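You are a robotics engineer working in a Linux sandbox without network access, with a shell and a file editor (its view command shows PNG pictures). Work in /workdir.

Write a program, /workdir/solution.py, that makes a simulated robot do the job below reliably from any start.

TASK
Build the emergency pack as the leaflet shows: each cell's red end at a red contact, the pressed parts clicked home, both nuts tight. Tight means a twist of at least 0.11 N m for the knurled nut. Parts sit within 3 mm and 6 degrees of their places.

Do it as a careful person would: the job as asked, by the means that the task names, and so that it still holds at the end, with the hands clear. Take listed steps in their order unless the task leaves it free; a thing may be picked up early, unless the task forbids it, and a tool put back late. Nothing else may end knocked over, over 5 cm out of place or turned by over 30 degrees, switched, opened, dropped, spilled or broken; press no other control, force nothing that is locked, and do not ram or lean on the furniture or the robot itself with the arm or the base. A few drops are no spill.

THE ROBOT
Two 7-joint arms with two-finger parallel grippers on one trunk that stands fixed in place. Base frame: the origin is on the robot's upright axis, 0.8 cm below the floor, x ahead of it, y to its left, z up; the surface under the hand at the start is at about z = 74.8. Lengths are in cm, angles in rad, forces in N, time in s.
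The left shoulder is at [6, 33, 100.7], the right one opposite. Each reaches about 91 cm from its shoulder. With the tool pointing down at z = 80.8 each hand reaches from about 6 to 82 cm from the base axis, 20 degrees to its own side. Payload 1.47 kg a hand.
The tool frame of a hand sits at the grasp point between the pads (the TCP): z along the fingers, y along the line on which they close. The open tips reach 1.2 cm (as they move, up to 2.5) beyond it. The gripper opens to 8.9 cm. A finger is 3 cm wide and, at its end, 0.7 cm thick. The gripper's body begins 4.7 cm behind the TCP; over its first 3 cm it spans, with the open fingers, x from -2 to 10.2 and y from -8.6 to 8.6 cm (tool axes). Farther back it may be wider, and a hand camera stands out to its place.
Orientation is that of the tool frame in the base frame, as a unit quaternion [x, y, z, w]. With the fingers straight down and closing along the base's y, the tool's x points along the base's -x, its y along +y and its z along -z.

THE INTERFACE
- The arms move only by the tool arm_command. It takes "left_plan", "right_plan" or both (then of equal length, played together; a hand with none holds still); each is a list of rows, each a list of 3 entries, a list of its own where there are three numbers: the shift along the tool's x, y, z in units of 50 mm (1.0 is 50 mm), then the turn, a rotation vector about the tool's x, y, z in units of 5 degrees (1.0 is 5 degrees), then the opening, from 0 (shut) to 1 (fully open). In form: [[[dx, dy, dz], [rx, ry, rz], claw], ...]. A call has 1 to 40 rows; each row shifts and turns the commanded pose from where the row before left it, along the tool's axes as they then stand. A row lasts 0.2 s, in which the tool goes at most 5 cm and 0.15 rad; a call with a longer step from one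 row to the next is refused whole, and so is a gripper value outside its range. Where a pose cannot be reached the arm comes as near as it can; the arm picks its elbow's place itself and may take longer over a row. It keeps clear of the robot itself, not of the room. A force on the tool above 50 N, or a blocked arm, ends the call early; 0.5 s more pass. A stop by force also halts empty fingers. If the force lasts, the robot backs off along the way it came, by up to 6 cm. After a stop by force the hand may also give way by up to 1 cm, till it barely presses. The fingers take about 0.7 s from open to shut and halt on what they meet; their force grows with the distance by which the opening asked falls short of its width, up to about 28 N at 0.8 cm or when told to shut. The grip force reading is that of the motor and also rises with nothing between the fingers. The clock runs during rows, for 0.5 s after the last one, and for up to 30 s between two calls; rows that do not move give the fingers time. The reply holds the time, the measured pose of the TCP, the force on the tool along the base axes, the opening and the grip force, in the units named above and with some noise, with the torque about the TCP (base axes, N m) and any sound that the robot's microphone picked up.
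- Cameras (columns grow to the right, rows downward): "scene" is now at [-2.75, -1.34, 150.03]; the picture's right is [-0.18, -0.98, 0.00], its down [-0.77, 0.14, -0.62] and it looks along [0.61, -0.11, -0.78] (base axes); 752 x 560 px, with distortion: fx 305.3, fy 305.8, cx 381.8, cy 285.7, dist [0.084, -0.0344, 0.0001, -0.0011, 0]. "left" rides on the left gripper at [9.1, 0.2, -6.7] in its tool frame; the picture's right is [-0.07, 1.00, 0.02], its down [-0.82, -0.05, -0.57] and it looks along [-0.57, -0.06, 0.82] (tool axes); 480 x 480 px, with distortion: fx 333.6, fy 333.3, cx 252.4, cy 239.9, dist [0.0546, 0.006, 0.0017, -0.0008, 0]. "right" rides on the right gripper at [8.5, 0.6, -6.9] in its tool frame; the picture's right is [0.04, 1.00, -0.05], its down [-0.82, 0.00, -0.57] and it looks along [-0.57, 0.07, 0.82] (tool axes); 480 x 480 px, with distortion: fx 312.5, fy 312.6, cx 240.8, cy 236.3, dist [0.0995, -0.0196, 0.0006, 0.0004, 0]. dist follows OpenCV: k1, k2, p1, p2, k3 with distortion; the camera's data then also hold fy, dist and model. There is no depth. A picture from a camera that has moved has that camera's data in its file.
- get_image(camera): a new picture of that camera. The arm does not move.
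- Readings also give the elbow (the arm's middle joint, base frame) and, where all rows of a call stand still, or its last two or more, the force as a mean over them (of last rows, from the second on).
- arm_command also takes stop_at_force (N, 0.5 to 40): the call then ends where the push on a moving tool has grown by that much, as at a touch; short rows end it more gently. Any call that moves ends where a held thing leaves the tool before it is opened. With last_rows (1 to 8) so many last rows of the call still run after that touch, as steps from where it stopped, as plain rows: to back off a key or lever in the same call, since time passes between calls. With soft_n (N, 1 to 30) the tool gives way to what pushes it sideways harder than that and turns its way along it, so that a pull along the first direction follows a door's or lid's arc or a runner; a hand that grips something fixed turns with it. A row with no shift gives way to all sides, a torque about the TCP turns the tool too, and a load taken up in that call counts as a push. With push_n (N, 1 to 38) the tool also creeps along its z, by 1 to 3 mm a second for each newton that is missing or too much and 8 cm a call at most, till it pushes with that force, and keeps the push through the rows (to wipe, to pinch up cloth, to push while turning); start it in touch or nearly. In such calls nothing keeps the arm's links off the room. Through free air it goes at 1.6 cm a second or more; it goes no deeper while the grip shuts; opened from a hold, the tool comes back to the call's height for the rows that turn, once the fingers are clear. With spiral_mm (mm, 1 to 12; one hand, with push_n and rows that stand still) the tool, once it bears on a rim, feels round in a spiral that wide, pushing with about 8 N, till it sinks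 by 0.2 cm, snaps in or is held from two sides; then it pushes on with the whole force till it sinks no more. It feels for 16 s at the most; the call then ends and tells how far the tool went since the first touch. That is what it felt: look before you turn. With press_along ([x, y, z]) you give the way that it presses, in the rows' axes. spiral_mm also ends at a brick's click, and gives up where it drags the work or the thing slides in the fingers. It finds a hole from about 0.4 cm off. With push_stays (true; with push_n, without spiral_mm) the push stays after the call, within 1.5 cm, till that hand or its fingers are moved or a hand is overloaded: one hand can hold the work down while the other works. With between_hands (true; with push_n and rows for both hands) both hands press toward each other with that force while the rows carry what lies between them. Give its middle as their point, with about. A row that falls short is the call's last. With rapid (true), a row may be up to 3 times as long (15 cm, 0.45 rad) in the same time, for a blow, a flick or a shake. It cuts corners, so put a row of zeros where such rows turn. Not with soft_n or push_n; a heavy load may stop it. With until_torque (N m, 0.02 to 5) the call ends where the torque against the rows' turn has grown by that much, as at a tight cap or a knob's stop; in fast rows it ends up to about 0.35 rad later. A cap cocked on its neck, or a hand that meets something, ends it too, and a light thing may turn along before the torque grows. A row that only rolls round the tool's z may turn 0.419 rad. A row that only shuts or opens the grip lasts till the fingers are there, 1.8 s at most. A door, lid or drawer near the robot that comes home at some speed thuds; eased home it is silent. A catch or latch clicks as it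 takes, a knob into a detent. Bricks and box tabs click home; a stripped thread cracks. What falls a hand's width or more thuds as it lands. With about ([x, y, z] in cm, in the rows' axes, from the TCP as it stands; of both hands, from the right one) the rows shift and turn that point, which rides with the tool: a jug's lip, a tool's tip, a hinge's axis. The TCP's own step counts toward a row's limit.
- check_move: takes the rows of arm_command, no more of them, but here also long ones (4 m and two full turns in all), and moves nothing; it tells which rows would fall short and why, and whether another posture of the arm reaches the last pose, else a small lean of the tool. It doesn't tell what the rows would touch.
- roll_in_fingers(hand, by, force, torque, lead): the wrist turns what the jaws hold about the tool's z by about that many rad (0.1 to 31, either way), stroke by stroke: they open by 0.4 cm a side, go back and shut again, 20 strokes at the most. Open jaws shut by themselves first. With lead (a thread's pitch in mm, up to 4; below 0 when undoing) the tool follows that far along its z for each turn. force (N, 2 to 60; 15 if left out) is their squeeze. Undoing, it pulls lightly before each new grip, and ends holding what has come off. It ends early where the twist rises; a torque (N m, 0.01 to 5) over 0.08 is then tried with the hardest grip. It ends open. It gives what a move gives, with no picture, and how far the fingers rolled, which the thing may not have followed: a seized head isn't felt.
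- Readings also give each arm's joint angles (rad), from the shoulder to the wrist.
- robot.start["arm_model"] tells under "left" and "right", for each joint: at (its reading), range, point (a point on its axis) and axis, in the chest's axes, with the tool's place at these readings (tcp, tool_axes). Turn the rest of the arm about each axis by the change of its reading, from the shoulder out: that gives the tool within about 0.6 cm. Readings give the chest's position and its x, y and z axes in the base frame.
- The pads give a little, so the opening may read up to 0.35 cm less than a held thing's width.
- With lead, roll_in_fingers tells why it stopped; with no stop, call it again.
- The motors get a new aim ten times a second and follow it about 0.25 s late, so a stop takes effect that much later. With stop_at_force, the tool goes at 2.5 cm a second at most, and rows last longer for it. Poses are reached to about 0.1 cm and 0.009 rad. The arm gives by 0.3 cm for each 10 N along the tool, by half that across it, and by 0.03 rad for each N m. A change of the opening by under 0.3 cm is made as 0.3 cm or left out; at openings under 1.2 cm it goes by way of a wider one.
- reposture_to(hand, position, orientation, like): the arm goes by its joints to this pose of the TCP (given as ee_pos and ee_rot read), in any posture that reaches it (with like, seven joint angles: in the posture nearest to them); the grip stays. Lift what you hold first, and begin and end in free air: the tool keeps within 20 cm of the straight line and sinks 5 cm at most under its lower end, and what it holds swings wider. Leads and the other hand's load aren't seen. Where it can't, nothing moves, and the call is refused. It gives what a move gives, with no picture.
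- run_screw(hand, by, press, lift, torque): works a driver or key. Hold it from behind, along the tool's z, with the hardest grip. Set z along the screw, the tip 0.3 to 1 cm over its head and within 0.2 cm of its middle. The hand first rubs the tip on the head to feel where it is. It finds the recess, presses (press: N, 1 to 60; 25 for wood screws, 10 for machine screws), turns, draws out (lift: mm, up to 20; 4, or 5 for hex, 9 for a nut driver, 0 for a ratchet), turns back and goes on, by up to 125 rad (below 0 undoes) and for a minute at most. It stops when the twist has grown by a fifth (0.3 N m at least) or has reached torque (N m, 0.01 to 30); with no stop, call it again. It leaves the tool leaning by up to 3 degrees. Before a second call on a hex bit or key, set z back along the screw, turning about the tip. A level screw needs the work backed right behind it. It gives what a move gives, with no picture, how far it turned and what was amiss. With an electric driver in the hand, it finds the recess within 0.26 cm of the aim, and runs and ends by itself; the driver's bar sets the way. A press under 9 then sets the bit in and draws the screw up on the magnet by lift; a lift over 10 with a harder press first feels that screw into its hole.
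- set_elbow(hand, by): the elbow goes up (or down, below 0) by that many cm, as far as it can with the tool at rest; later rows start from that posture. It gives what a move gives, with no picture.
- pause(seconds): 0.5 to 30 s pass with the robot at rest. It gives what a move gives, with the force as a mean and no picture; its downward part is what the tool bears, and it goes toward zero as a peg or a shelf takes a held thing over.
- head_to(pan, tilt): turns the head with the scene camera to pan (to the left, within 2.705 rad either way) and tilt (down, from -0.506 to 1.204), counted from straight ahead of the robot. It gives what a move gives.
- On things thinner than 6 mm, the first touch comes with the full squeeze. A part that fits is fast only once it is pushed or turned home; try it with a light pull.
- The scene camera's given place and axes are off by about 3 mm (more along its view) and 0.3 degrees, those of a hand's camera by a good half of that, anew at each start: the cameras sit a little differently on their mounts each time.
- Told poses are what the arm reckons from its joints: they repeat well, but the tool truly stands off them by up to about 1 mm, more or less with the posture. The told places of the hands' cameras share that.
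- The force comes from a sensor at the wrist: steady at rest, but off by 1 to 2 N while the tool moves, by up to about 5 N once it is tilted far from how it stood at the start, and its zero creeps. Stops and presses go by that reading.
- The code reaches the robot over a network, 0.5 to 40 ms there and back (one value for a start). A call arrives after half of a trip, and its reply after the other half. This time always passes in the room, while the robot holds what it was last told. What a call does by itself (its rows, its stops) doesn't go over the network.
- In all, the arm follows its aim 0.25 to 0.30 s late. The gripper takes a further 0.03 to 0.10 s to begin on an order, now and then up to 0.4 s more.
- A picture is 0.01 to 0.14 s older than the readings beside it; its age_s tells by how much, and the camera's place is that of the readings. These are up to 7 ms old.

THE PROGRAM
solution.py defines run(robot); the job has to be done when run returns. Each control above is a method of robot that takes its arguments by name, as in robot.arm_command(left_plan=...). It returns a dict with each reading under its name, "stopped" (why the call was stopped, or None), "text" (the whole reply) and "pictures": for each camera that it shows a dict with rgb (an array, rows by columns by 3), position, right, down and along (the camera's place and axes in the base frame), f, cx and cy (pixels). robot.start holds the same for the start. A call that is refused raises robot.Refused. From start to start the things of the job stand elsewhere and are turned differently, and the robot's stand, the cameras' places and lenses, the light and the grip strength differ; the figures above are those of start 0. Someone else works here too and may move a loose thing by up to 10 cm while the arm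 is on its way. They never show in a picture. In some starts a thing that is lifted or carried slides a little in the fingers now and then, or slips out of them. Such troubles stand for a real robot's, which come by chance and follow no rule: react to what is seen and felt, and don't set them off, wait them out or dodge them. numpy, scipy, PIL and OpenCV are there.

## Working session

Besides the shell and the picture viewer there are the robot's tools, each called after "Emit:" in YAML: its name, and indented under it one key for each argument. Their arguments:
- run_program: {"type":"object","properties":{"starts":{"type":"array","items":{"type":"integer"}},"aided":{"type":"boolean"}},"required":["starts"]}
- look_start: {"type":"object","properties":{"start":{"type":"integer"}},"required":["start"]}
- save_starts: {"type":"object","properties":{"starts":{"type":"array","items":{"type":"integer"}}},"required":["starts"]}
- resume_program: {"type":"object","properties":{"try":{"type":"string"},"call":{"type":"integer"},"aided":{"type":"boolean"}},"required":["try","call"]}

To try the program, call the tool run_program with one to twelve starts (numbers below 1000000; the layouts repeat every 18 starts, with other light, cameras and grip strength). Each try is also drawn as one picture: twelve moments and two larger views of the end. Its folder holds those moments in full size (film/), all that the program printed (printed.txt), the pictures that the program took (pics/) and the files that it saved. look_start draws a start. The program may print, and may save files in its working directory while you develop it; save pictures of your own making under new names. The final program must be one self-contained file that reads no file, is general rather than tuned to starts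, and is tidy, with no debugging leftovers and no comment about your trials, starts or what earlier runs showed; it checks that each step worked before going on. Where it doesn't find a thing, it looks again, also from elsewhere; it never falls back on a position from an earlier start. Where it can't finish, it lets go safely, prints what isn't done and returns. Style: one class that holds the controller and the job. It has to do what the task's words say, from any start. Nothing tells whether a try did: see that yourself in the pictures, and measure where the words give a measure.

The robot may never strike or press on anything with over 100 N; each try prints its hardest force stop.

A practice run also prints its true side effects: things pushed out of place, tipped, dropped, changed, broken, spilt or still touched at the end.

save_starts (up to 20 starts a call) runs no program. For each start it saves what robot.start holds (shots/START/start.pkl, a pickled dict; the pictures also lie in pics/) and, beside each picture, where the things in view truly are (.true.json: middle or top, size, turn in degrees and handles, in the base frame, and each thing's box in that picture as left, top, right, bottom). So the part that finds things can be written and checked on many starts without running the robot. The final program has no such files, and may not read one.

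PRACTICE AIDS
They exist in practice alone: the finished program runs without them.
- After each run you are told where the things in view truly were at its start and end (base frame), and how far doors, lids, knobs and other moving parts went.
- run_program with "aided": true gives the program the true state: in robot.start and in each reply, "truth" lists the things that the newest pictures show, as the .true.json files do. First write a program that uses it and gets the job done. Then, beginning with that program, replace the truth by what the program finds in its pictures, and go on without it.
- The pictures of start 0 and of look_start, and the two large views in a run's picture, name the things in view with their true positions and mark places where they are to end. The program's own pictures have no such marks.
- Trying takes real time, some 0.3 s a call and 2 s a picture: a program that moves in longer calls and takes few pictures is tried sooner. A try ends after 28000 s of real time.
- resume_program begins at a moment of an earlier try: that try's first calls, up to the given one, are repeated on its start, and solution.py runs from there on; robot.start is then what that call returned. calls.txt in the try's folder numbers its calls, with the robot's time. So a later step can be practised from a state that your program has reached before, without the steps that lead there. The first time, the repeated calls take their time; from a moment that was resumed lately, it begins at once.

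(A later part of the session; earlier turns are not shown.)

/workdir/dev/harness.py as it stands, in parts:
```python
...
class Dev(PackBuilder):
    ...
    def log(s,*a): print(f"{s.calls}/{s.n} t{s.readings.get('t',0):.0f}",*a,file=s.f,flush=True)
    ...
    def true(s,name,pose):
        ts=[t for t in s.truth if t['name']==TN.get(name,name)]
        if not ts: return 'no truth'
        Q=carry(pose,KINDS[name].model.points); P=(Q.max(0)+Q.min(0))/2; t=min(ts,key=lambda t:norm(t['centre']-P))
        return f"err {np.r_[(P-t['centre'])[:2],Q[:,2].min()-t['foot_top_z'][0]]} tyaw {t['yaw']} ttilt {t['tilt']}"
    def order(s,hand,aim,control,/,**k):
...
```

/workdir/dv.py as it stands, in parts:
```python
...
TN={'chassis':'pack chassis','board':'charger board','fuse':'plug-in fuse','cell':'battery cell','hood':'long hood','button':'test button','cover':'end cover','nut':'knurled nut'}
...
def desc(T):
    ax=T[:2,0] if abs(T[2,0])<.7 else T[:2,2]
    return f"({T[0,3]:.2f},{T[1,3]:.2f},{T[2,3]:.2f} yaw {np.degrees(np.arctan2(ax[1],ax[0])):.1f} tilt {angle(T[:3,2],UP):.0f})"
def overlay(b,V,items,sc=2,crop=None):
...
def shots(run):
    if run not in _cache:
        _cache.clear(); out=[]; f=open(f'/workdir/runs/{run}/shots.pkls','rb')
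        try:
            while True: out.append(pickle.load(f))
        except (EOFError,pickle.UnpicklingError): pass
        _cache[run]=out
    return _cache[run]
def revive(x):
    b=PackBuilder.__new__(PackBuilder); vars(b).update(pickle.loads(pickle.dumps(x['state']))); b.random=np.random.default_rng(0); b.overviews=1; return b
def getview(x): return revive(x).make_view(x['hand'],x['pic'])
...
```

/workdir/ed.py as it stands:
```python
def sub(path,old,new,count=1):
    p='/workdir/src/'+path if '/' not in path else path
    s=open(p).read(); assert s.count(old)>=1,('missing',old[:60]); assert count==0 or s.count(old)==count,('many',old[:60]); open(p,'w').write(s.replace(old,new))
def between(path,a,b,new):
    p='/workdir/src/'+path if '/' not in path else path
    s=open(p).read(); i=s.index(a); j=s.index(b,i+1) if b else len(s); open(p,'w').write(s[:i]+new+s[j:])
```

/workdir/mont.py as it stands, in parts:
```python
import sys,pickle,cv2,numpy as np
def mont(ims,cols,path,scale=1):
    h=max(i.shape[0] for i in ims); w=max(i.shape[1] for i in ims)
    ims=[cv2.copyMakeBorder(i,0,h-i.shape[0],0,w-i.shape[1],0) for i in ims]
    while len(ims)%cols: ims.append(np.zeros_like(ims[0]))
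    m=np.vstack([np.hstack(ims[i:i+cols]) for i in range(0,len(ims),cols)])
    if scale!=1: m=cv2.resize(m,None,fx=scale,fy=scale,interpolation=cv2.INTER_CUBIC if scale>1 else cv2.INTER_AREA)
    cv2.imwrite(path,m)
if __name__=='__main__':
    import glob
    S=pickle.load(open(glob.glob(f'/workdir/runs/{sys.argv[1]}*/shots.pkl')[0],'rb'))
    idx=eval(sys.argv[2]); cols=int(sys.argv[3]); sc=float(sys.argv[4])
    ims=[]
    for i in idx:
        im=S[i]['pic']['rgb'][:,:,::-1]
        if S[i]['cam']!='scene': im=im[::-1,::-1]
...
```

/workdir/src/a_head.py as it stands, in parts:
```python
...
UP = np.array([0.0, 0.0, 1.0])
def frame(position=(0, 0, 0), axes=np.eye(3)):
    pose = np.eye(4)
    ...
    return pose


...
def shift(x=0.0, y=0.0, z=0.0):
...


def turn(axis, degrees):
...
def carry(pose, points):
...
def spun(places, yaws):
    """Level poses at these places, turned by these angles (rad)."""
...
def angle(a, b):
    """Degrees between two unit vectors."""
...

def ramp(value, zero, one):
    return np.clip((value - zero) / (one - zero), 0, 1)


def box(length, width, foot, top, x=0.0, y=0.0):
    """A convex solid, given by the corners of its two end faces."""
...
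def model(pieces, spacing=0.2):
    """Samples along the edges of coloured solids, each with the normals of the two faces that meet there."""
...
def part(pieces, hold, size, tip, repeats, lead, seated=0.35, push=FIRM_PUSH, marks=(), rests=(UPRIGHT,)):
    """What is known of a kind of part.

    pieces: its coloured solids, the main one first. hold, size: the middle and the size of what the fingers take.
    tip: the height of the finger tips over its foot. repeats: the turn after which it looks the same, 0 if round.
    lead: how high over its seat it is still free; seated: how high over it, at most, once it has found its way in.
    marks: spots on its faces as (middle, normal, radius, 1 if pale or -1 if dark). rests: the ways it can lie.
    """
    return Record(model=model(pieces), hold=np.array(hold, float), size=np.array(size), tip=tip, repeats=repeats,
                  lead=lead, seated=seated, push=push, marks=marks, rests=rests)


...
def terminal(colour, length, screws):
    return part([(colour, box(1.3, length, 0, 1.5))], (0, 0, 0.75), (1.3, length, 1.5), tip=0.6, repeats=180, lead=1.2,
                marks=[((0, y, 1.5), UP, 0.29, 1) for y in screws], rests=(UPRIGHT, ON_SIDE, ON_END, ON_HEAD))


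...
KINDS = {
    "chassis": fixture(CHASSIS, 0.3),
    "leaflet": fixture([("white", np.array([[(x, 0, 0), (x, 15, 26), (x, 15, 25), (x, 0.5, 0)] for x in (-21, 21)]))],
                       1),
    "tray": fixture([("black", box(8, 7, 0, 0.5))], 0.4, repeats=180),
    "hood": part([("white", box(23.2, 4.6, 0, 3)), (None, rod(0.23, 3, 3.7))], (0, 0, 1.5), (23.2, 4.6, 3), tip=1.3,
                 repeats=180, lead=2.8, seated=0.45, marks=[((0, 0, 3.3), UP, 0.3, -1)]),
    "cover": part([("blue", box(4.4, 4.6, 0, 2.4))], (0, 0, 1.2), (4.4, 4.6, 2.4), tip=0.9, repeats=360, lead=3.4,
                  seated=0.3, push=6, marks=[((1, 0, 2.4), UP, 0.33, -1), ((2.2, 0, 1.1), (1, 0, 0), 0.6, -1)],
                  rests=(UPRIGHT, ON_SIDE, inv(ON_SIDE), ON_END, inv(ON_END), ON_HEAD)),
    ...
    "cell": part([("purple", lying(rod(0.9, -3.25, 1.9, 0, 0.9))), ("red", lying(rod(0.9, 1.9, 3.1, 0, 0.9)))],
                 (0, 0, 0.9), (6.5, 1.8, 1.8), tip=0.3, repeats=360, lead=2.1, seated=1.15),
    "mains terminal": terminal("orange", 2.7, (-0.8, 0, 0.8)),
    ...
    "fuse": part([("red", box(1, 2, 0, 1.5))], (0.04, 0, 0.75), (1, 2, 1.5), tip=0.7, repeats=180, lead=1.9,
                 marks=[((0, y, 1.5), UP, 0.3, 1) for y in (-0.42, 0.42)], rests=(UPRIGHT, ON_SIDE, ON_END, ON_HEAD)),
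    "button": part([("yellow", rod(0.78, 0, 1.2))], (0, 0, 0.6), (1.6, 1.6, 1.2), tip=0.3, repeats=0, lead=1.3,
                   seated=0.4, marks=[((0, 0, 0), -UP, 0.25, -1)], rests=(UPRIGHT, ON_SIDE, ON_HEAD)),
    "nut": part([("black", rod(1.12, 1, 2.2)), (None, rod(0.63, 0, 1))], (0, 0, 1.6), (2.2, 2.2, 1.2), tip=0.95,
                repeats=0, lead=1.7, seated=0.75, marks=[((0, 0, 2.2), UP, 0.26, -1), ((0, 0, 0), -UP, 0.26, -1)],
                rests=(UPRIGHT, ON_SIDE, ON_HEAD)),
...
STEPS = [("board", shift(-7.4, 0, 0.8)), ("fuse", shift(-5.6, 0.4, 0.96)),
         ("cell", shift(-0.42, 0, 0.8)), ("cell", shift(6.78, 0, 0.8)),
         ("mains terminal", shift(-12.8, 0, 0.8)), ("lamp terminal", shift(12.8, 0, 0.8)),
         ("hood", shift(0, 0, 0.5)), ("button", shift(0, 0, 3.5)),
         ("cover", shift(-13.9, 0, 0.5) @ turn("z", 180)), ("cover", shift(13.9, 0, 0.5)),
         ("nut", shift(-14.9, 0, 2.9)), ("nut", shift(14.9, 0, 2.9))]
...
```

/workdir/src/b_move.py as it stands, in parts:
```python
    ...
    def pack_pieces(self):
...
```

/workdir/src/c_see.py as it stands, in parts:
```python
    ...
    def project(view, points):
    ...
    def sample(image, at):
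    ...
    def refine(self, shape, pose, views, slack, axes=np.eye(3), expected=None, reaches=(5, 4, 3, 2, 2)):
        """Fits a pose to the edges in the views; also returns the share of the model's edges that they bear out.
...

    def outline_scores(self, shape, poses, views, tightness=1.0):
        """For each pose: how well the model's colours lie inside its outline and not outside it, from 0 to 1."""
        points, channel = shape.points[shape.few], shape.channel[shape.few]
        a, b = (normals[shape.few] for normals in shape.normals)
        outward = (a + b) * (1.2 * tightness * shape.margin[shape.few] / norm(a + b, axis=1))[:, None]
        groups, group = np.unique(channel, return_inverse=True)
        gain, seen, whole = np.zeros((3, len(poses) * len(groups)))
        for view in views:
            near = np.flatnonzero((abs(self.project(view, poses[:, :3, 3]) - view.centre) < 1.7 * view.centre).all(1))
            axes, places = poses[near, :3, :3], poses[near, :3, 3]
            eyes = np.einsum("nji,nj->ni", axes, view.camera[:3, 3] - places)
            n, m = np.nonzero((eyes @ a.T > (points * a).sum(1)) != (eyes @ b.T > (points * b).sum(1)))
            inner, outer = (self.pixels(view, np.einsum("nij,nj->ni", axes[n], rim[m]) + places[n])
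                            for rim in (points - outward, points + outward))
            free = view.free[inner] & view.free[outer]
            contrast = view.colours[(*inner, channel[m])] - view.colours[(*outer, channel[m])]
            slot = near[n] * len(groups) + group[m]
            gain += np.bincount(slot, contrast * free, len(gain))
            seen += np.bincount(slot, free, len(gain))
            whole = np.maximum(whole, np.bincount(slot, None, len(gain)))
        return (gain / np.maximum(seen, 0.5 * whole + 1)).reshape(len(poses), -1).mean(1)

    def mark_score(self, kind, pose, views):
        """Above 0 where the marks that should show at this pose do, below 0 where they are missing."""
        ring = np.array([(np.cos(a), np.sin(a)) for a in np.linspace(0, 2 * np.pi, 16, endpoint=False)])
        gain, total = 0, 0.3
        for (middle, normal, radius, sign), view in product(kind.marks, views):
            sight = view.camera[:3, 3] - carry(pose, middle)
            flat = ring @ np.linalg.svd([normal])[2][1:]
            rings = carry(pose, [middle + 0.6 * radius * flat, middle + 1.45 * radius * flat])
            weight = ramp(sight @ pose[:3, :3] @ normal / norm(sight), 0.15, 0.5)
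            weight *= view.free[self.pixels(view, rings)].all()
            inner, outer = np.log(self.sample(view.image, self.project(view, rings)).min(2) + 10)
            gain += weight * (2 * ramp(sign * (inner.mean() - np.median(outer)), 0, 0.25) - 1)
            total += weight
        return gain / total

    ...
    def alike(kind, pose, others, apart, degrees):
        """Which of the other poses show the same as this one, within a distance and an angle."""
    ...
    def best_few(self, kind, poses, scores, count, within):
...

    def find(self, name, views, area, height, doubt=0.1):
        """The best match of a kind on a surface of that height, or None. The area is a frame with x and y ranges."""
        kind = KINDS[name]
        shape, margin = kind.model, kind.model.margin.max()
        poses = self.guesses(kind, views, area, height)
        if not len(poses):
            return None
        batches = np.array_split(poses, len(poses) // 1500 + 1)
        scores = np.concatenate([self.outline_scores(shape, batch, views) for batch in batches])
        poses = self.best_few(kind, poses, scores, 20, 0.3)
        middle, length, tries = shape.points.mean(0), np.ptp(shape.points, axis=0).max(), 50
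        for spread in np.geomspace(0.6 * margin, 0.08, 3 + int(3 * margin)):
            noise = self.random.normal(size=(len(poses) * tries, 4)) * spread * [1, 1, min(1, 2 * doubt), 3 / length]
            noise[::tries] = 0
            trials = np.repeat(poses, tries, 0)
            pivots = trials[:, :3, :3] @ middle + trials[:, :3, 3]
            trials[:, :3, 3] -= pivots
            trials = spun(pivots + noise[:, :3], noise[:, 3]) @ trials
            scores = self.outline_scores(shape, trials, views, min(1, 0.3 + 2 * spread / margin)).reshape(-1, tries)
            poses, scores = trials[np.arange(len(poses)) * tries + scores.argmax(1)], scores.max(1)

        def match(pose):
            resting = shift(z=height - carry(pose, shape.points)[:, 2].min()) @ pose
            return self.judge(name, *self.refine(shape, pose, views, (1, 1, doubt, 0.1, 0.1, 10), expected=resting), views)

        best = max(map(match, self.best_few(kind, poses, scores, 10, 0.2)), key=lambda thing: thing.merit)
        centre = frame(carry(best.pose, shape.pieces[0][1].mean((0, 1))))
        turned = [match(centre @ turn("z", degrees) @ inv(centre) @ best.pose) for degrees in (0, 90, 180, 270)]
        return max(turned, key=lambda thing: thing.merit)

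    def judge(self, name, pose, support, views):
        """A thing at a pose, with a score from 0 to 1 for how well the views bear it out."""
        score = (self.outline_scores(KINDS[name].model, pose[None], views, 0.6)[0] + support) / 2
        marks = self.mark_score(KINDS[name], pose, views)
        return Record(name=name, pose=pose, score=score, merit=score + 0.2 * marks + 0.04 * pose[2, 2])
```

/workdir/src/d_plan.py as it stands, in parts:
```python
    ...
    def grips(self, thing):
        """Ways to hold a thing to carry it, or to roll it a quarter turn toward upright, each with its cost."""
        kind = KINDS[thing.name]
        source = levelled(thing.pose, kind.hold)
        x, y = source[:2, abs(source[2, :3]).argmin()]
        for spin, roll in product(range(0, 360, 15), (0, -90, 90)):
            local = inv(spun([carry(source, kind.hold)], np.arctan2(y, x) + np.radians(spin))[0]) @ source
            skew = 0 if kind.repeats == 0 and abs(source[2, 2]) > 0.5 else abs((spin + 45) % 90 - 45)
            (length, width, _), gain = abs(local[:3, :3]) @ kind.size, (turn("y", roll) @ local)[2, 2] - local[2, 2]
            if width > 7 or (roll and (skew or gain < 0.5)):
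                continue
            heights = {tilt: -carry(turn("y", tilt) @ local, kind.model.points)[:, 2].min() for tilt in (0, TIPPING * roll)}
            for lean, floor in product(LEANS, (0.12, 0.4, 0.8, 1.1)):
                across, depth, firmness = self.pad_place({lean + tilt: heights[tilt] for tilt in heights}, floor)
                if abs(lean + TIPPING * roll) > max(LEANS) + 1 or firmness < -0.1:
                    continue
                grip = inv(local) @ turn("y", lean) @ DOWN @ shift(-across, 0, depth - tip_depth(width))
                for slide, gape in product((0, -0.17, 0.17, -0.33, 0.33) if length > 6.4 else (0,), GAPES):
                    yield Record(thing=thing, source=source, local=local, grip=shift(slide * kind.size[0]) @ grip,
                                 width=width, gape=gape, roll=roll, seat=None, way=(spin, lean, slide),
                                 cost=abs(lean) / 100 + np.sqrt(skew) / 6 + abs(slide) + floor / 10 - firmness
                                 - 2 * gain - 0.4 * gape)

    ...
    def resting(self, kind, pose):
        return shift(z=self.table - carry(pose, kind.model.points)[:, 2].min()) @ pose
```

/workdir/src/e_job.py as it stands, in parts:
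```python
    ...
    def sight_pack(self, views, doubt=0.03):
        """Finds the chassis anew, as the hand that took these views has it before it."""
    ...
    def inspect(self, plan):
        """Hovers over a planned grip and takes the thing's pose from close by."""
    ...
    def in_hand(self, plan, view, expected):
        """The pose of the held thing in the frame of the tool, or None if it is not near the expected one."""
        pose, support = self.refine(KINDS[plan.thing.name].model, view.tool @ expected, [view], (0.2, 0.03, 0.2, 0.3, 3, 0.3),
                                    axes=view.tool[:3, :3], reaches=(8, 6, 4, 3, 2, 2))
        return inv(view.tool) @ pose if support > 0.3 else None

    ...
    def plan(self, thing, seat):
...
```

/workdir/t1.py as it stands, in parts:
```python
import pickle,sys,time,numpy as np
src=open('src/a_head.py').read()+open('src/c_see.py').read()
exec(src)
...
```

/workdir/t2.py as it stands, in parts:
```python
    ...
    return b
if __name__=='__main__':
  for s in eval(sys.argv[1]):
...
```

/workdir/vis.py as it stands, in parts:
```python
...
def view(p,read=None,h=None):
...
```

View /workdir/v/a.png

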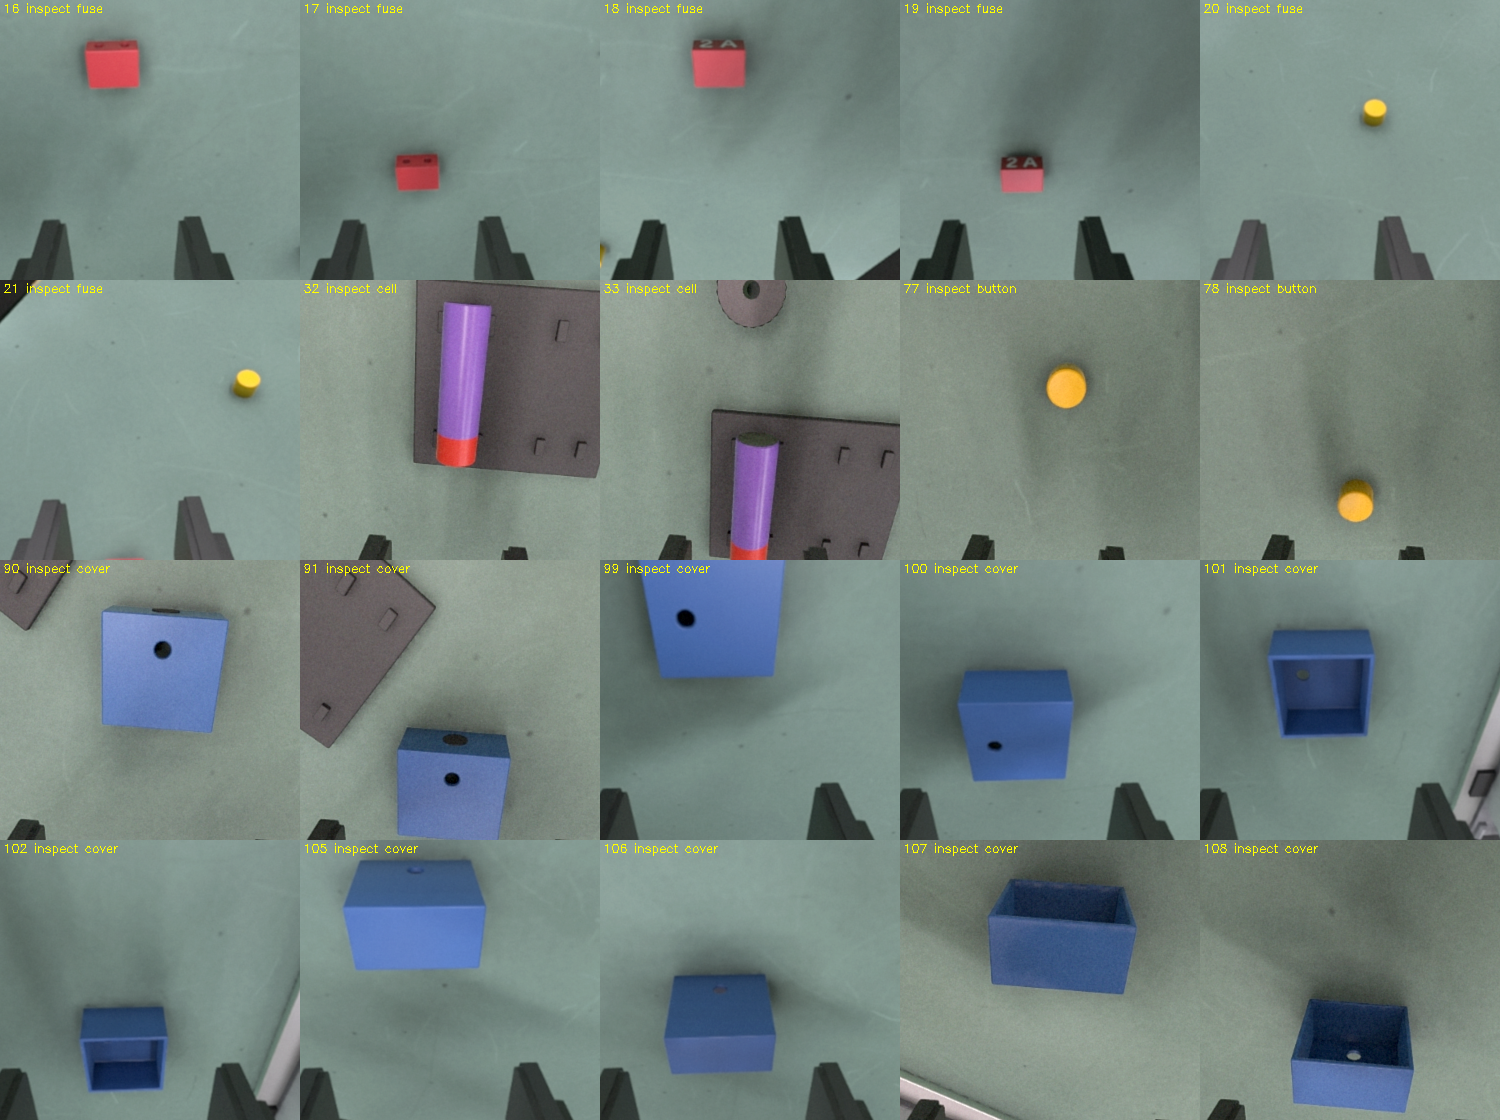

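```bash
cd /workdir && bash pr.sh runs/010_start7 | cut -c1-110 | grep -A40 "put cell" | grep -B2 -A3 snap | head -16; python3 - <<'EOF'
from ed import *
between('c_see.py','        def match(pose):','    def judge','''        def match(pose, above=0.0):
            sight = carry(pose, middle) - eye
            pose = frame(sight * (height + above - lowest(shape, pose)) / sight[2] * (doubt < 1)) @ pose
            thing = self.judge(name, *self.refine(shape, pose, views, (1, 1, doubt, 0.05, 0.05, 10)), views)
            thing.merit -= 0.03 * (above > 0)
            return thing

        def best(things):
            return max(things, key=lambda thing: thing.merit)

        poses = self.best_few(kind, poses, scores, 8, 0.2)
        eye = min((view.camera[:3, 3] for view in views), key=lambda eye: norm(eye - poses[0, :3, 3]))
        thing = best(map(match, poses))
        thing = best([thing, *(match(thing.pose, above) for above in (0, 0.3, 0.6, 1, 1.4))])
        above = max(round(lowest(shape, thing.pose) - height - 0.15, 1), 0)
        others = self.lookalikes(kind, thing.pose)
        scores = self.outline_scores(shape, others, views, 0.6)
        return best([thing, *(match(pose, above) for pose in others[scores > scores.max() - 0.3])])

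    @staticmethod
    def lookalikes(kind, pose):
        """All ways in which a thing could lie with its middle and its edges where they are at this pose."""
        middle = kind.model.pieces[0][1].mean((0, 1))
        return np.array([stand(pose, middle) @ turn("z", yaw) @ rest @ frame(-middle)
                         for rest in kind.rests for yaw in (0, 90, 180, 270)])

''')
sub('c_see.py','[1, 1, min(1, 2 * doubt), 3 / length]','[1, 1, doubt, 3 / length]')
sub('c_see.py','height, doubt=0.1)','height, doubt=0.03)')
sub('a_head.py','def ramp(value','''def stand(pose, point):
    """The level frame at a point of a pose, turned like its flattest axis."""
    x, y = pose[:2, abs(pose[2, :3]).round(1).argmin()]
    return spun([carry(pose, point)], np.arctan2(y, x))[0]


def lowest(shape, pose):
    return carry(pose, shape.points)[:, 2].min()


def ramp(value''')
sub('d_plan.py','''        x, y = source[:2, abs(source[2, :3]).argmin()]
''','')
sub('d_plan.py','inv(spun([carry(source, kind.hold)], np.arctan2(y, x) + np.radians(spin))[0]) @ source','inv(stand(source, kind.hold) @ turn("z", spin)) @ source')
sub('d_plan.py','-carry(turn("y", tilt) @ local, kind.model.points)[:, 2].min()','-lowest(kind.model, turn("y", tilt) @ local)')
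sub('d_plan.py','carry(pose, kind.model.points)[:, 2].min()','lowest(kind.model, pose)')
sub('a_head.py','[("blue", box(4.4, 4.6, 0, 2.4))]','[("blue", box(4.4, 4.6, 0, 2.4)), (None, box(4, 4.2, -0.01, 0))]')
sub('a_head.py','''marks=[((0, y, 1.5), UP, 0.3, 1) for y in (-0.42, 0.42)], rests''','''marks=[mark for y in (-0.46, 0.46) for mark in (((0, y, 1.5), UP, 0.3, 1), ((0, y, 0), -UP, 0.17, -1))],
                 rests''')
sub('c_see.py','''            inner, outer = np.log(self.sample(view.image, self.project(view, rings)).min(2) + 10)
''','''            shades = self.sample(view.image, self.project(view, rings))
            inner, outer = np.log((shades.min(2) if sign > 0 else shades.max(2)) + 10)
''')
sub('a_head.py','''repeats=0, lead=1.7, seated=0.75,''','''repeats=0, lead=1.7, seated=0.75, push=0,''')
between('e_job.py','        pose, support = self.refine(KINDS[plan.thing.name].model, view.tool @ expected','        return inv(view.tool)','''        kind = KINDS[plan.thing.name]
        x, _, z = carry(expected, kind.hold) - self.arms[plan.hand].camera_mount[:3, 3]
        along_sight = view.tool @ turn("y", np.degrees(np.arctan2(x, z)))
        pose, support = self.refine(kind.model, view.tool @ expected, [view], (0.3, 0.03, 0.005, 0.3, 2, 0.3),
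                                    axes=along_sight[:3, :3], reaches=(8, 6, 4, 3, 2, 2))
''')
EOF
cat > t4.py <<'EOF'
# replay inspections
from dv import *
def truth_of(x,name,pose):
    ts=[t for t in x['truth'] if t['name']==TN.get(name,name)]
    if not ts: return None,None
    Q=carry(pose,KINDS[name].model.points); P=(Q.max(0)+Q.min(0))/2; t=min(ts,key=lambda t:norm(t['centre']-P))
    return t,np.r_[(P-t['centre'])[:2],Q[:,2].min()-t['foot_top_z'][0]]
def replay(run,i):
    S=shots(run); x=S[i]; name=x['what'][8:]; b=revive(x); Vs=[getview(y) for y in S[i-1:i+1] if y['what']==x['what'] and x['call']-y['call']<4]
    th=min([t for t in b.loose if t.name==name],key=lambda t:norm((t.pose-b.arms[x['hand']].aim)[:2,3]))
    b.set_fingers=lambda *a:0; b.two_views=lambda *a:Vs; J=[]; j0=b.judge
    def judge(*a): J.append(j0(*a)); return J[-1]
    b.judge=judge
    try: b.inspect(Record(thing=th,source=np.eye(4),grip=np.eye(4),hand=x['hand'],width=1,gape=1))
    except RuntimeError: return b,Vs,th,None,max([j.score for j in J],default=0)
    m=[j for j in J if j.pose is th.pose][-1]
    return b,Vs,th,m,m.merit-max([j.merit for j in J if not b.alike(KINDS[name],th.pose,j.pose,1,20)],default=0)
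def pairs(run):
    S=shots(run); return [i for i,x in enumerate(S) if x['what'].startswith('inspect') and not (i+1<len(S) and S[i+1]['what']==x['what'] and S[i+1]['call']-x['call']<4)]
if __name__=='__main__':
  for run in sys.argv[1:]:
    ok=[]
    for i in pairs(run):
        t0=time.time(); b,Vs,th,m,lead=replay(run,i); t,e=truth_of(shots(run)[i],th.name,th.pose)
        if m is None: ok.append(f'{i}{th.name[:3]}:LOST{lead:.2f}'); continue
        rp=(KINDS[th.name].repeats if abs(th.pose[2,2])>.5 else 360) or 1; ax=th.pose[:2,0] if abs(th.pose[2,0])<.7 else th.pose[:2,2]
        if t is None or abs(e).max()>.15 or abs((np.degrees(np.arctan2(ax[1],ax[0]))-t['yaw']+rp/2)%rp-rp/2)>2 or (abs(angle(th.pose[:3,2],UP)-t['tilt'])>2 and th.name!='cell') or lead<.1: print(run,i,th.name,desc(th.pose),'sc %.2f lead %.2f'%(m.score,lead),e,t and (t['yaw'],t['tilt']),'%.1fs'%(time.time()-t0))
        else: ok.append(f'{th.name[:3]}{m.score:.2f}+{lead:.1f}')
    print(run,' '.join(ok).replace('0.','.'))
EOF
OMP_NUM_THREADS=1 python3 t4.py 015_start7
```

```text
[ramp] p=[60.94,-8.87,79.62] F=[-1.8,1.8,9.6] w=1.76 g=28.4 | 
[ramp] p=[60.93,-8.85,79.24] F=[-1.0,1.5,6.3] w=1.76 g=28.1 | 
[ramp] p=[60.94,-8.85,79.08] F=[-1.9,3.0,7.9] w=1.76 g=27.4 | heard: snap
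   rel [0.07 0.06 0.05] yaw -0.08
   truth centre: [61.0,-8.9,77.2],yaw: -88.0,tilt: 1,foot_top_z: [76.3,78.1]}
   truth centre: [61.0,-8.8,77.2],yaw: -88.0,tilt: 1,foot_top_z: [76.3,78.1]}
015_start7 21 fuse (41.76,-30.32,75.28 yaw -62.2 tilt 90) sc 0.92 lead 0.00 [-0.09  0.02 -0.02] (-62.0, 90) 0.4s
015_start7 27 fuse (47.12,0.22,74.76 yaw -150.3 tilt 6) sc 0.85 lead 0.35 [ 0.08  0.06 -0.1 ] (-150.0, 0) 0.4s
015_start7 33 cell (68.50,33.35,75.14 yaw 92.6 tilt 0) sc 0.62 lead 0.17 [ 0.01  0.37 -0.16] (92.0, 0) 0.3s
015_start7 35 cell (68.42,32.90,75.14 yaw 92.6 tilt 0) sc 0.90 lead 0.40 [-0.08 -0.08 -0.16] (92.0, 0) 0.3s
015_start7 37 cell (68.47,32.78,75.14 yaw 92.6 tilt 0) sc 0.83 lead 0.27 [-0.03 -0.19 -0.16] (92.0, 0) 0.3s
015_start7 70 hood (70.42,8.73,74.74 yaw 92.7 tilt 0) sc 0.91 lead 0.68 [ 0.02 -0.27 -0.06] (93.0, 0) 0.3s
015_start7 91 cover (56.12,33.89,74.70 yaw -50.7 tilt 0) sc 0.73 lead 0.18 [-0.18  0.29 -0.11] (-51.0, 0) 0.7s
015_start7 94 cover (56.22,33.89,74.51 yaw -51.6 tilt 2) sc 0.84 lead 0.27 [-0.17  0.25 -0.38] (-51.0, 0) 0.7s
015_start7 102 cover (47.54,-3.65,77.16 yaw -179.4 tilt 180) sc 0.94 lead 0.00 [ 0.04  0.05 -0.05] (-179.0, 180) 0.7s
015_start7 108 cover (42.61,-0.64,76.92 yaw 30.3 tilt 90) sc 0.91 lead 0.08 [ 0.05  0.07 -0.08] (30.0, 90) 0.8s
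015_start7 112 cover (42.57,-0.68,76.96 yaw 30.4 tilt 90) sc 0.87 lead 0.07 [ 0.01  0.02 -0.04] (30.0, 90) 0.8s
015_start7 116 cover (42.60,-0.66,76.94 yaw 30.4 tilt 90) sc 0.90 lead 0.09 [ 0.03  0.05 -0.06] (30.0, 90) 0.7s
015_start7 118 cover (47.53,0.64,77.15 yaw -90.1 tilt 180) sc 0.93 lead 0.04 [ 0.03  0.04 -0.06] (-90.0, 180) 0.7s
015_start7 120 cover (47.40,0.53,77.16 yaw 180.0 tilt 180) sc 0.80 lead 0.00 [-0.1  -0.07 -0.05] (-90.0, 180) 0.7s
015_start7 122 cover (47.75,0.79,77.20 yaw -90.2 tilt 180) sc 0.69 lead 0.06 [0.25 0.19 0.  ] (-90.0, 180) 0.7s
015_start7 124 cover (47.57,0.66,77.14 yaw 90.2 tilt 180) sc 0.90 lead 0.00 [ 0.07  0.06 -0.07] (-90.0, 180) 0.7s
015_start7 126 cover (47.50,0.65,77.17 yaw -89.9 tilt 180) sc 0.92 lead 0.04 [ 0.    0.05 -0.03] (-90.0, 180) 0.7s
015_start7 128 cover (47.45,0.70,74.71 yaw 90.2 tilt 0) sc 0.96 lead 0.05 [-0.05  0.1  -0.1 ] (-90.0, 180) 0.7s
015_start7 130 cover (47.53,0.65,77.15 yaw -90.0 tilt 180) sc 0.92 lead 0.06 [ 0.03  0.05 -0.05] (-90.0, 180) 0.7s
015_start7 135 cover (47.54,0.77,77.21 yaw -89.9 tilt 180) sc 0.91 lead 0.06 [0.04 0.07 0.01] (-90.0, 180) 0.7s
015_start7 140 cover (47.57,0.81,77.16 yaw -89.6 tilt 180) sc 0.91 lead 0.04 [-0.03  0.01 -0.04] (-90.0, 180) 0.7s
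015_start7 142 cover (47.56,0.82,77.22 yaw -89.5 tilt 180) sc 0.88 lead 0.04 [-0.04  0.02  0.02] (-90.0, 180) 0.7s
015_start7 146 cover (44.24,0.33,74.73 yaw 30.5 tilt 0) sc 0.74 lead 0.19 [-0.16 -0.07 -0.08] (30.0, 0) 0.7s
015_start7 boa.84+.4 fus.95+.2 fus.88+.4 fus.96+.2 fus.88+.4 cel.81+.4 cel.82+.4 mai.94+.3 mai.99+.3 lam.95+.3 lam.97+.3 hoo.98+.5 hoo.97+.5 but.97+.2 but.95+.2 but.97+.2 cov.94+.3 cov.93+.1 cov.98+.2 cov.97+.2 cov.98+.2 cov.99+.3 nut.92+.4 157nut:LOST.17 165nut:LOST.42 173nut:LOST.47 181nut:LOST.41 189nut:LOST.39 197nut:LOST.50 205nut:LOST.47
```

```bash
cd /workdir && python3 - <<'EOF'
from ed import *
sub('c_see.py','def outline_scores(self, shape, poses, views, tightness=1.0):','def outline_scores(self, shape, poses, views, inset):')
sub('c_see.py','(1.2 * tightness * shape.margin[shape.few] / norm','(np.minimum(inset, 1.2 * shape.margin[shape.few]) / norm')
sub('c_see.py','self.outline_scores(shape, batch, views)','self.outline_scores(shape, batch, views, 2)')
sub('c_see.py','np.geomspace(0.6 * margin, 0.08, 3 + int(3 * margin))','np.geomspace(0.6 * margin, 0.04, 4 + int(4 * margin))')
sub('c_see.py','min(1, 0.3 + 2 * spread / margin)','0.08 + 2 * spread')
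sub('c_see.py','others, views, 0.6)','others, views, 0.3)')
sub('c_see.py','pose[None], views, 0.6)','pose[None], views, 0.22)')
sub('c_see.py','''        thing = best([thing, *(match(thing.pose, above) for above in (0, 0.3, 0.6, 1, 1.4))])
        above = max(round(lowest(shape, thing.pose) - height - 0.15, 1), 0)
        others = self.lookalikes(kind, thing.pose)
        scores = self.outline_scores(shape, others, views, 0.3)
        return best([thing, *(match(pose, above) for pose in others[scores > scores.max() - 0.3])])
''','''        for _ in range(2):
            thing = best([thing, *(match(thing.pose, above) for above in (0, 0.25, 0.5, 0.8, 1.1, 1.5))])
            others = self.lookalikes(kind, thing.pose)
            scores = self.outline_scores(shape, others, views, 0.3)
            nudged = [shift(x, y) @ thing.pose for x, y in product((-0.15, 0.15), repeat=2)]
            thing = best([thing, *(match(pose, thing.above) for pose in [*others[scores > scores.max() - 0.3], *nudged])])
        return thing
''')
sub('c_see.py','            thing.merit -= 0.03 * (above > 0)\n','            thing.above, thing.merit = above, thing.merit - 0.03 * (above > 0)\n')
sub('c_see.py','radius, sign), view','radius, contrast), view')
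sub('c_see.py','if sign > 0','if contrast > 0')
sub('c_see.py','ramp(sign * (inner.mean() - np.median(outer)), 0, 0.25)','ramp(inner.mean() - np.median(outer), 0, contrast)')
sub('a_head.py','(middle, normal, radius, 1 if pale or -1 if dark)','(middle, normal, radius, how much paler as a log ratio)')
sub('a_head.py','0.29, 1)','0.29, 0.25)'); sub('a_head.py','UP, 0.3, -1)','UP, 0.3, -0.25)'); sub('a_head.py','0.33, -1)','0.33, -1.0)'); sub('a_head.py','0.6, -1)','0.5, -0.4)')
sub('a_head.py','0.3, 1), ((0, y, 0), -UP, 0.17, -1)','0.3, 0.25), ((0, y, 0), -UP, 0.17, -0.2)'); sub('a_head.py','0.25, -1)','0.25, -0.3)'); sub('a_head.py','0.26, -1)','0.26, -0.25)',2)
EOF
OMP_NUM_THREADS=1 python3 t4.py 015_start7 | grep -v "tilt 180"; python3 -c "
from t4 import *
ims=[]
for i in (21,33,91):
    b,Vs,th,m,_=replay('015_start7',i); ims+=[overlay(b,V,[(KINDS[th.name].model,th.pose),(KINDS['tray'].model,b.tray.pose)],2,480) for V in Vs]
mont(ims,3,'v/a.png')"
```

```text
015_start7 21 fuse (41.76,-30.32,75.28 yaw -62.2 tilt 90) sc 0.92 lead 0.00 [-0.09  0.02 -0.02] (-62.0, 90) 0.4s
015_start7 37 cell (68.46,32.82,75.26 yaw 92.6 tilt 0) sc 0.83 lead 0.84 [-0.03 -0.16 -0.04] (92.0, 0) 0.4s
015_start7 106 cover (42.53,-0.69,76.94 yaw 30.2 tilt 90) sc 0.98 lead 0.06 [-0.03  0.02 -0.06] (30.0, 90) 0.9s
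015_start7 110 cover (42.55,-0.69,76.94 yaw 30.2 tilt 90) sc 0.97 lead 0.05 [-0.02  0.01 -0.06] (30.0, 90) 0.9s
015_start7 114 cover (42.53,-0.70,76.92 yaw 30.2 tilt 90) sc 0.98 lead 0.07 [-0.04  0.   -0.08] (30.0, 90) 0.9s
015_start7 128 cover (47.45,0.70,74.71 yaw 90.2 tilt 0) sc 0.96 lead 0.00 [-0.05  0.1  -0.1 ] (-90.0, 180) 0.8s
015_start7 boa.90+.5 fus.95+.3 fus.88+.4 fus.96+.3 fus.88+.4 fus.95+.5 cel.80+.2 cel.91+.5 cel.81+.4 cel.82+.4 mai.94+.3 mai.99+.3 lam.95+.3 lam.97+.3 hoo.96+.6 hoo.99+.6 hoo.97+.3 but.97+.2 but.95+.2 but.97+.3 cov.93+.3 cov.92+.3 cov.94+.3 cov.93+.1 cov.92+.1 cov.88+.1 cov.90+.1 cov.88+.1 cov.99+.1 cov.97+.3 nut.91+.4 157nut:LOST.20 165nut:LOST.46 173nut:LOST.47 181nut:LOST.46 189nut:LOST.45 197nut:LOST.46 205nut:LOST.47
```

View /workdir/v/a.png

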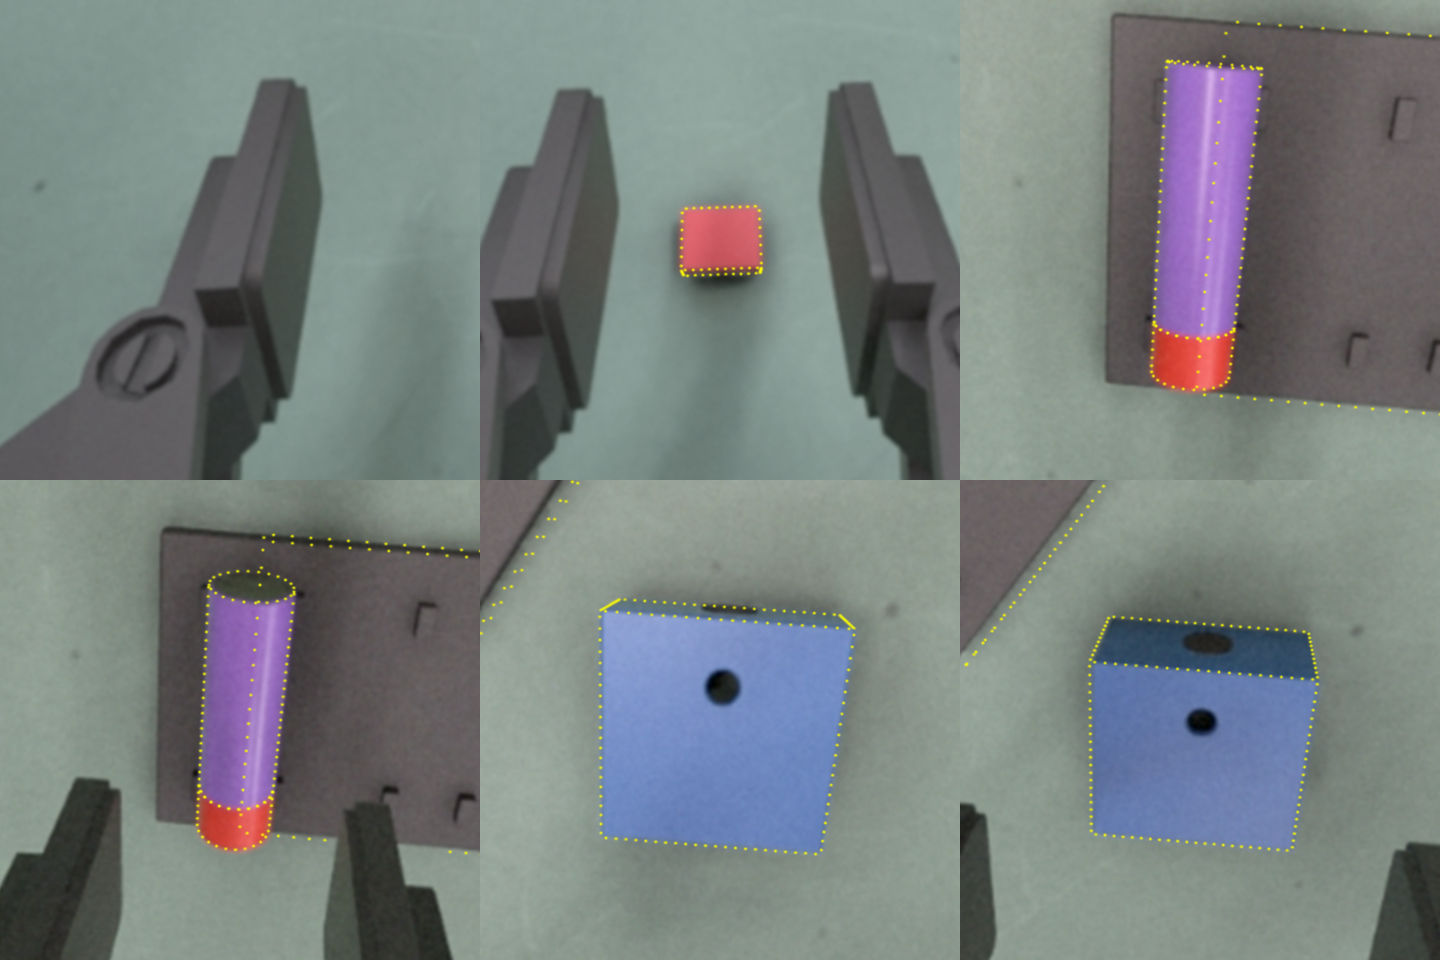

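```bash
cd /workdir && python3 - <<'EOF'
from ed import *
sub('a_head.py','box(8, 7, 0, 0.5)','box(9, 8, 0, 0.4)')
sub('a_head.py','shift(-0.42, 0, 0.8)), ("cell", shift(6.78, 0, 0.8))','shift(-0.42, 0, 0.92)), ("cell", shift(6.78, 0, 0.92))')
sub('a_head.py','lead=2.1, seated=1.15','lead=2, seated=1.1')
EOF
cat > t5.py <<'EOF'
from dv import *
S=shots('015_start7')
b=revive(S[70]); th=[t for t in b.loose if t.name=='hood'][0]; print(desc(inv(b.leaflet.pose)@th.pose),desc(inv(b.chassis)@th.pose))
ims=[]
for i,x in enumerate(S):
    if (x['what'].startswith('seat') or x['what']=='table') and S[i-1]['what']==x['what'] and x['call']-S[i-1]['call']<4:
        b=revive(x); b.mounted=STEPS[:len(b.mounted)]; Vs=[getview(y) for y in S[i-1:i+1]]; C0=shift(60.6,-2,75.4)@turn('z',-87.5); o=[]
        for doubt in (.03,.001):
            b.sight_pack(Vs,doubt); o.append(desc(inv(C0)@b.chassis))
        print(i,x['what'],x['hand'],*o)
        if i in (75,83,48): ims+=[overlay(b,V,[(model(b.pack_pieces(),.3),b.chassis)],2)[:720,120:840] for V in Vs]
mont(ims,3,'v/a.png',.75)
EOF
python3 t5.py
```

```text
(-19.43,-6.60,-0.54 yaw 170.5 tilt 0) (-10.66,10.15,-0.68 yaw -179.7 tilt 0)
7 table left (0.01,-0.01,-0.01 yaw 0.1 tilt 0) (-0.03,-0.00,0.11 yaw 0.1 tilt 0)
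9 table right (0.02,0.06,-0.03 yaw -0.1 tilt 0) (0.10,0.05,0.11 yaw -0.1 tilt 0)
14 seat board right (0.05,0.02,0.05 yaw -0.2 tilt 0) (0.02,0.01,-0.02 yaw -0.4 tilt 0)
30 seat fuse left (-0.01,0.03,0.05 yaw 0.0 tilt 0) (-0.09,0.07,-0.02 yaw 0.0 tilt 0)
42 seat cell left (-0.05,0.04,-0.03 yaw 0.1 tilt 0) (-0.05,0.04,-0.02 yaw 0.1 tilt 0)
48 seat cell right (-0.00,0.07,0.00 yaw -0.1 tilt 0) (-0.01,0.07,-0.02 yaw -0.2 tilt 0)
56 seat mains terminal left (-0.07,0.09,-0.03 yaw 0.2 tilt 0) (-0.08,0.09,-0.02 yaw 0.2 tilt 0)
65 seat lamp terminal right (0.02,0.09,0.01 yaw -0.1 tilt 0) (0.01,0.10,-0.02 yaw -0.1 tilt 0)
75 seat hood left (-0.08,0.10,-0.09 yaw 0.1 tilt 0) (-0.11,0.07,-0.02 yaw 0.1 tilt 0)
83 seat button right (-0.07,0.02,-0.01 yaw -0.2 tilt 0) (-0.06,0.01,-0.02 yaw -0.1 tilt 0)
88 seat button right (-0.10,0.01,-0.01 yaw -0.1 tilt 0) (-0.07,0.01,-0.02 yaw -0.0 tilt 0)
97 seat cover left (-0.04,-0.01,0.02 yaw 0.0 tilt 0) (0.00,-0.03,-0.02 yaw -0.0 tilt 0)
133 seat cover right (-0.10,0.02,0.06 yaw -0.1 tilt 0) (-0.06,0.06,-0.02 yaw -0.5 tilt 0)
138 seat cover right (-0.10,-0.02,0.04 yaw -0.0 tilt 0) (-0.07,-0.02,-0.02 yaw -0.1 tilt 0)
149 seat cover right (0.01,0.05,-0.03 yaw -0.1 tilt 0) (0.01,0.05,-0.02 yaw -0.1 tilt 0)
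155 seat nut left (-0.10,0.01,0.04 yaw 0.1 tilt 0) (-0.10,-0.01,-0.02 yaw 0.1 tilt 0)
```

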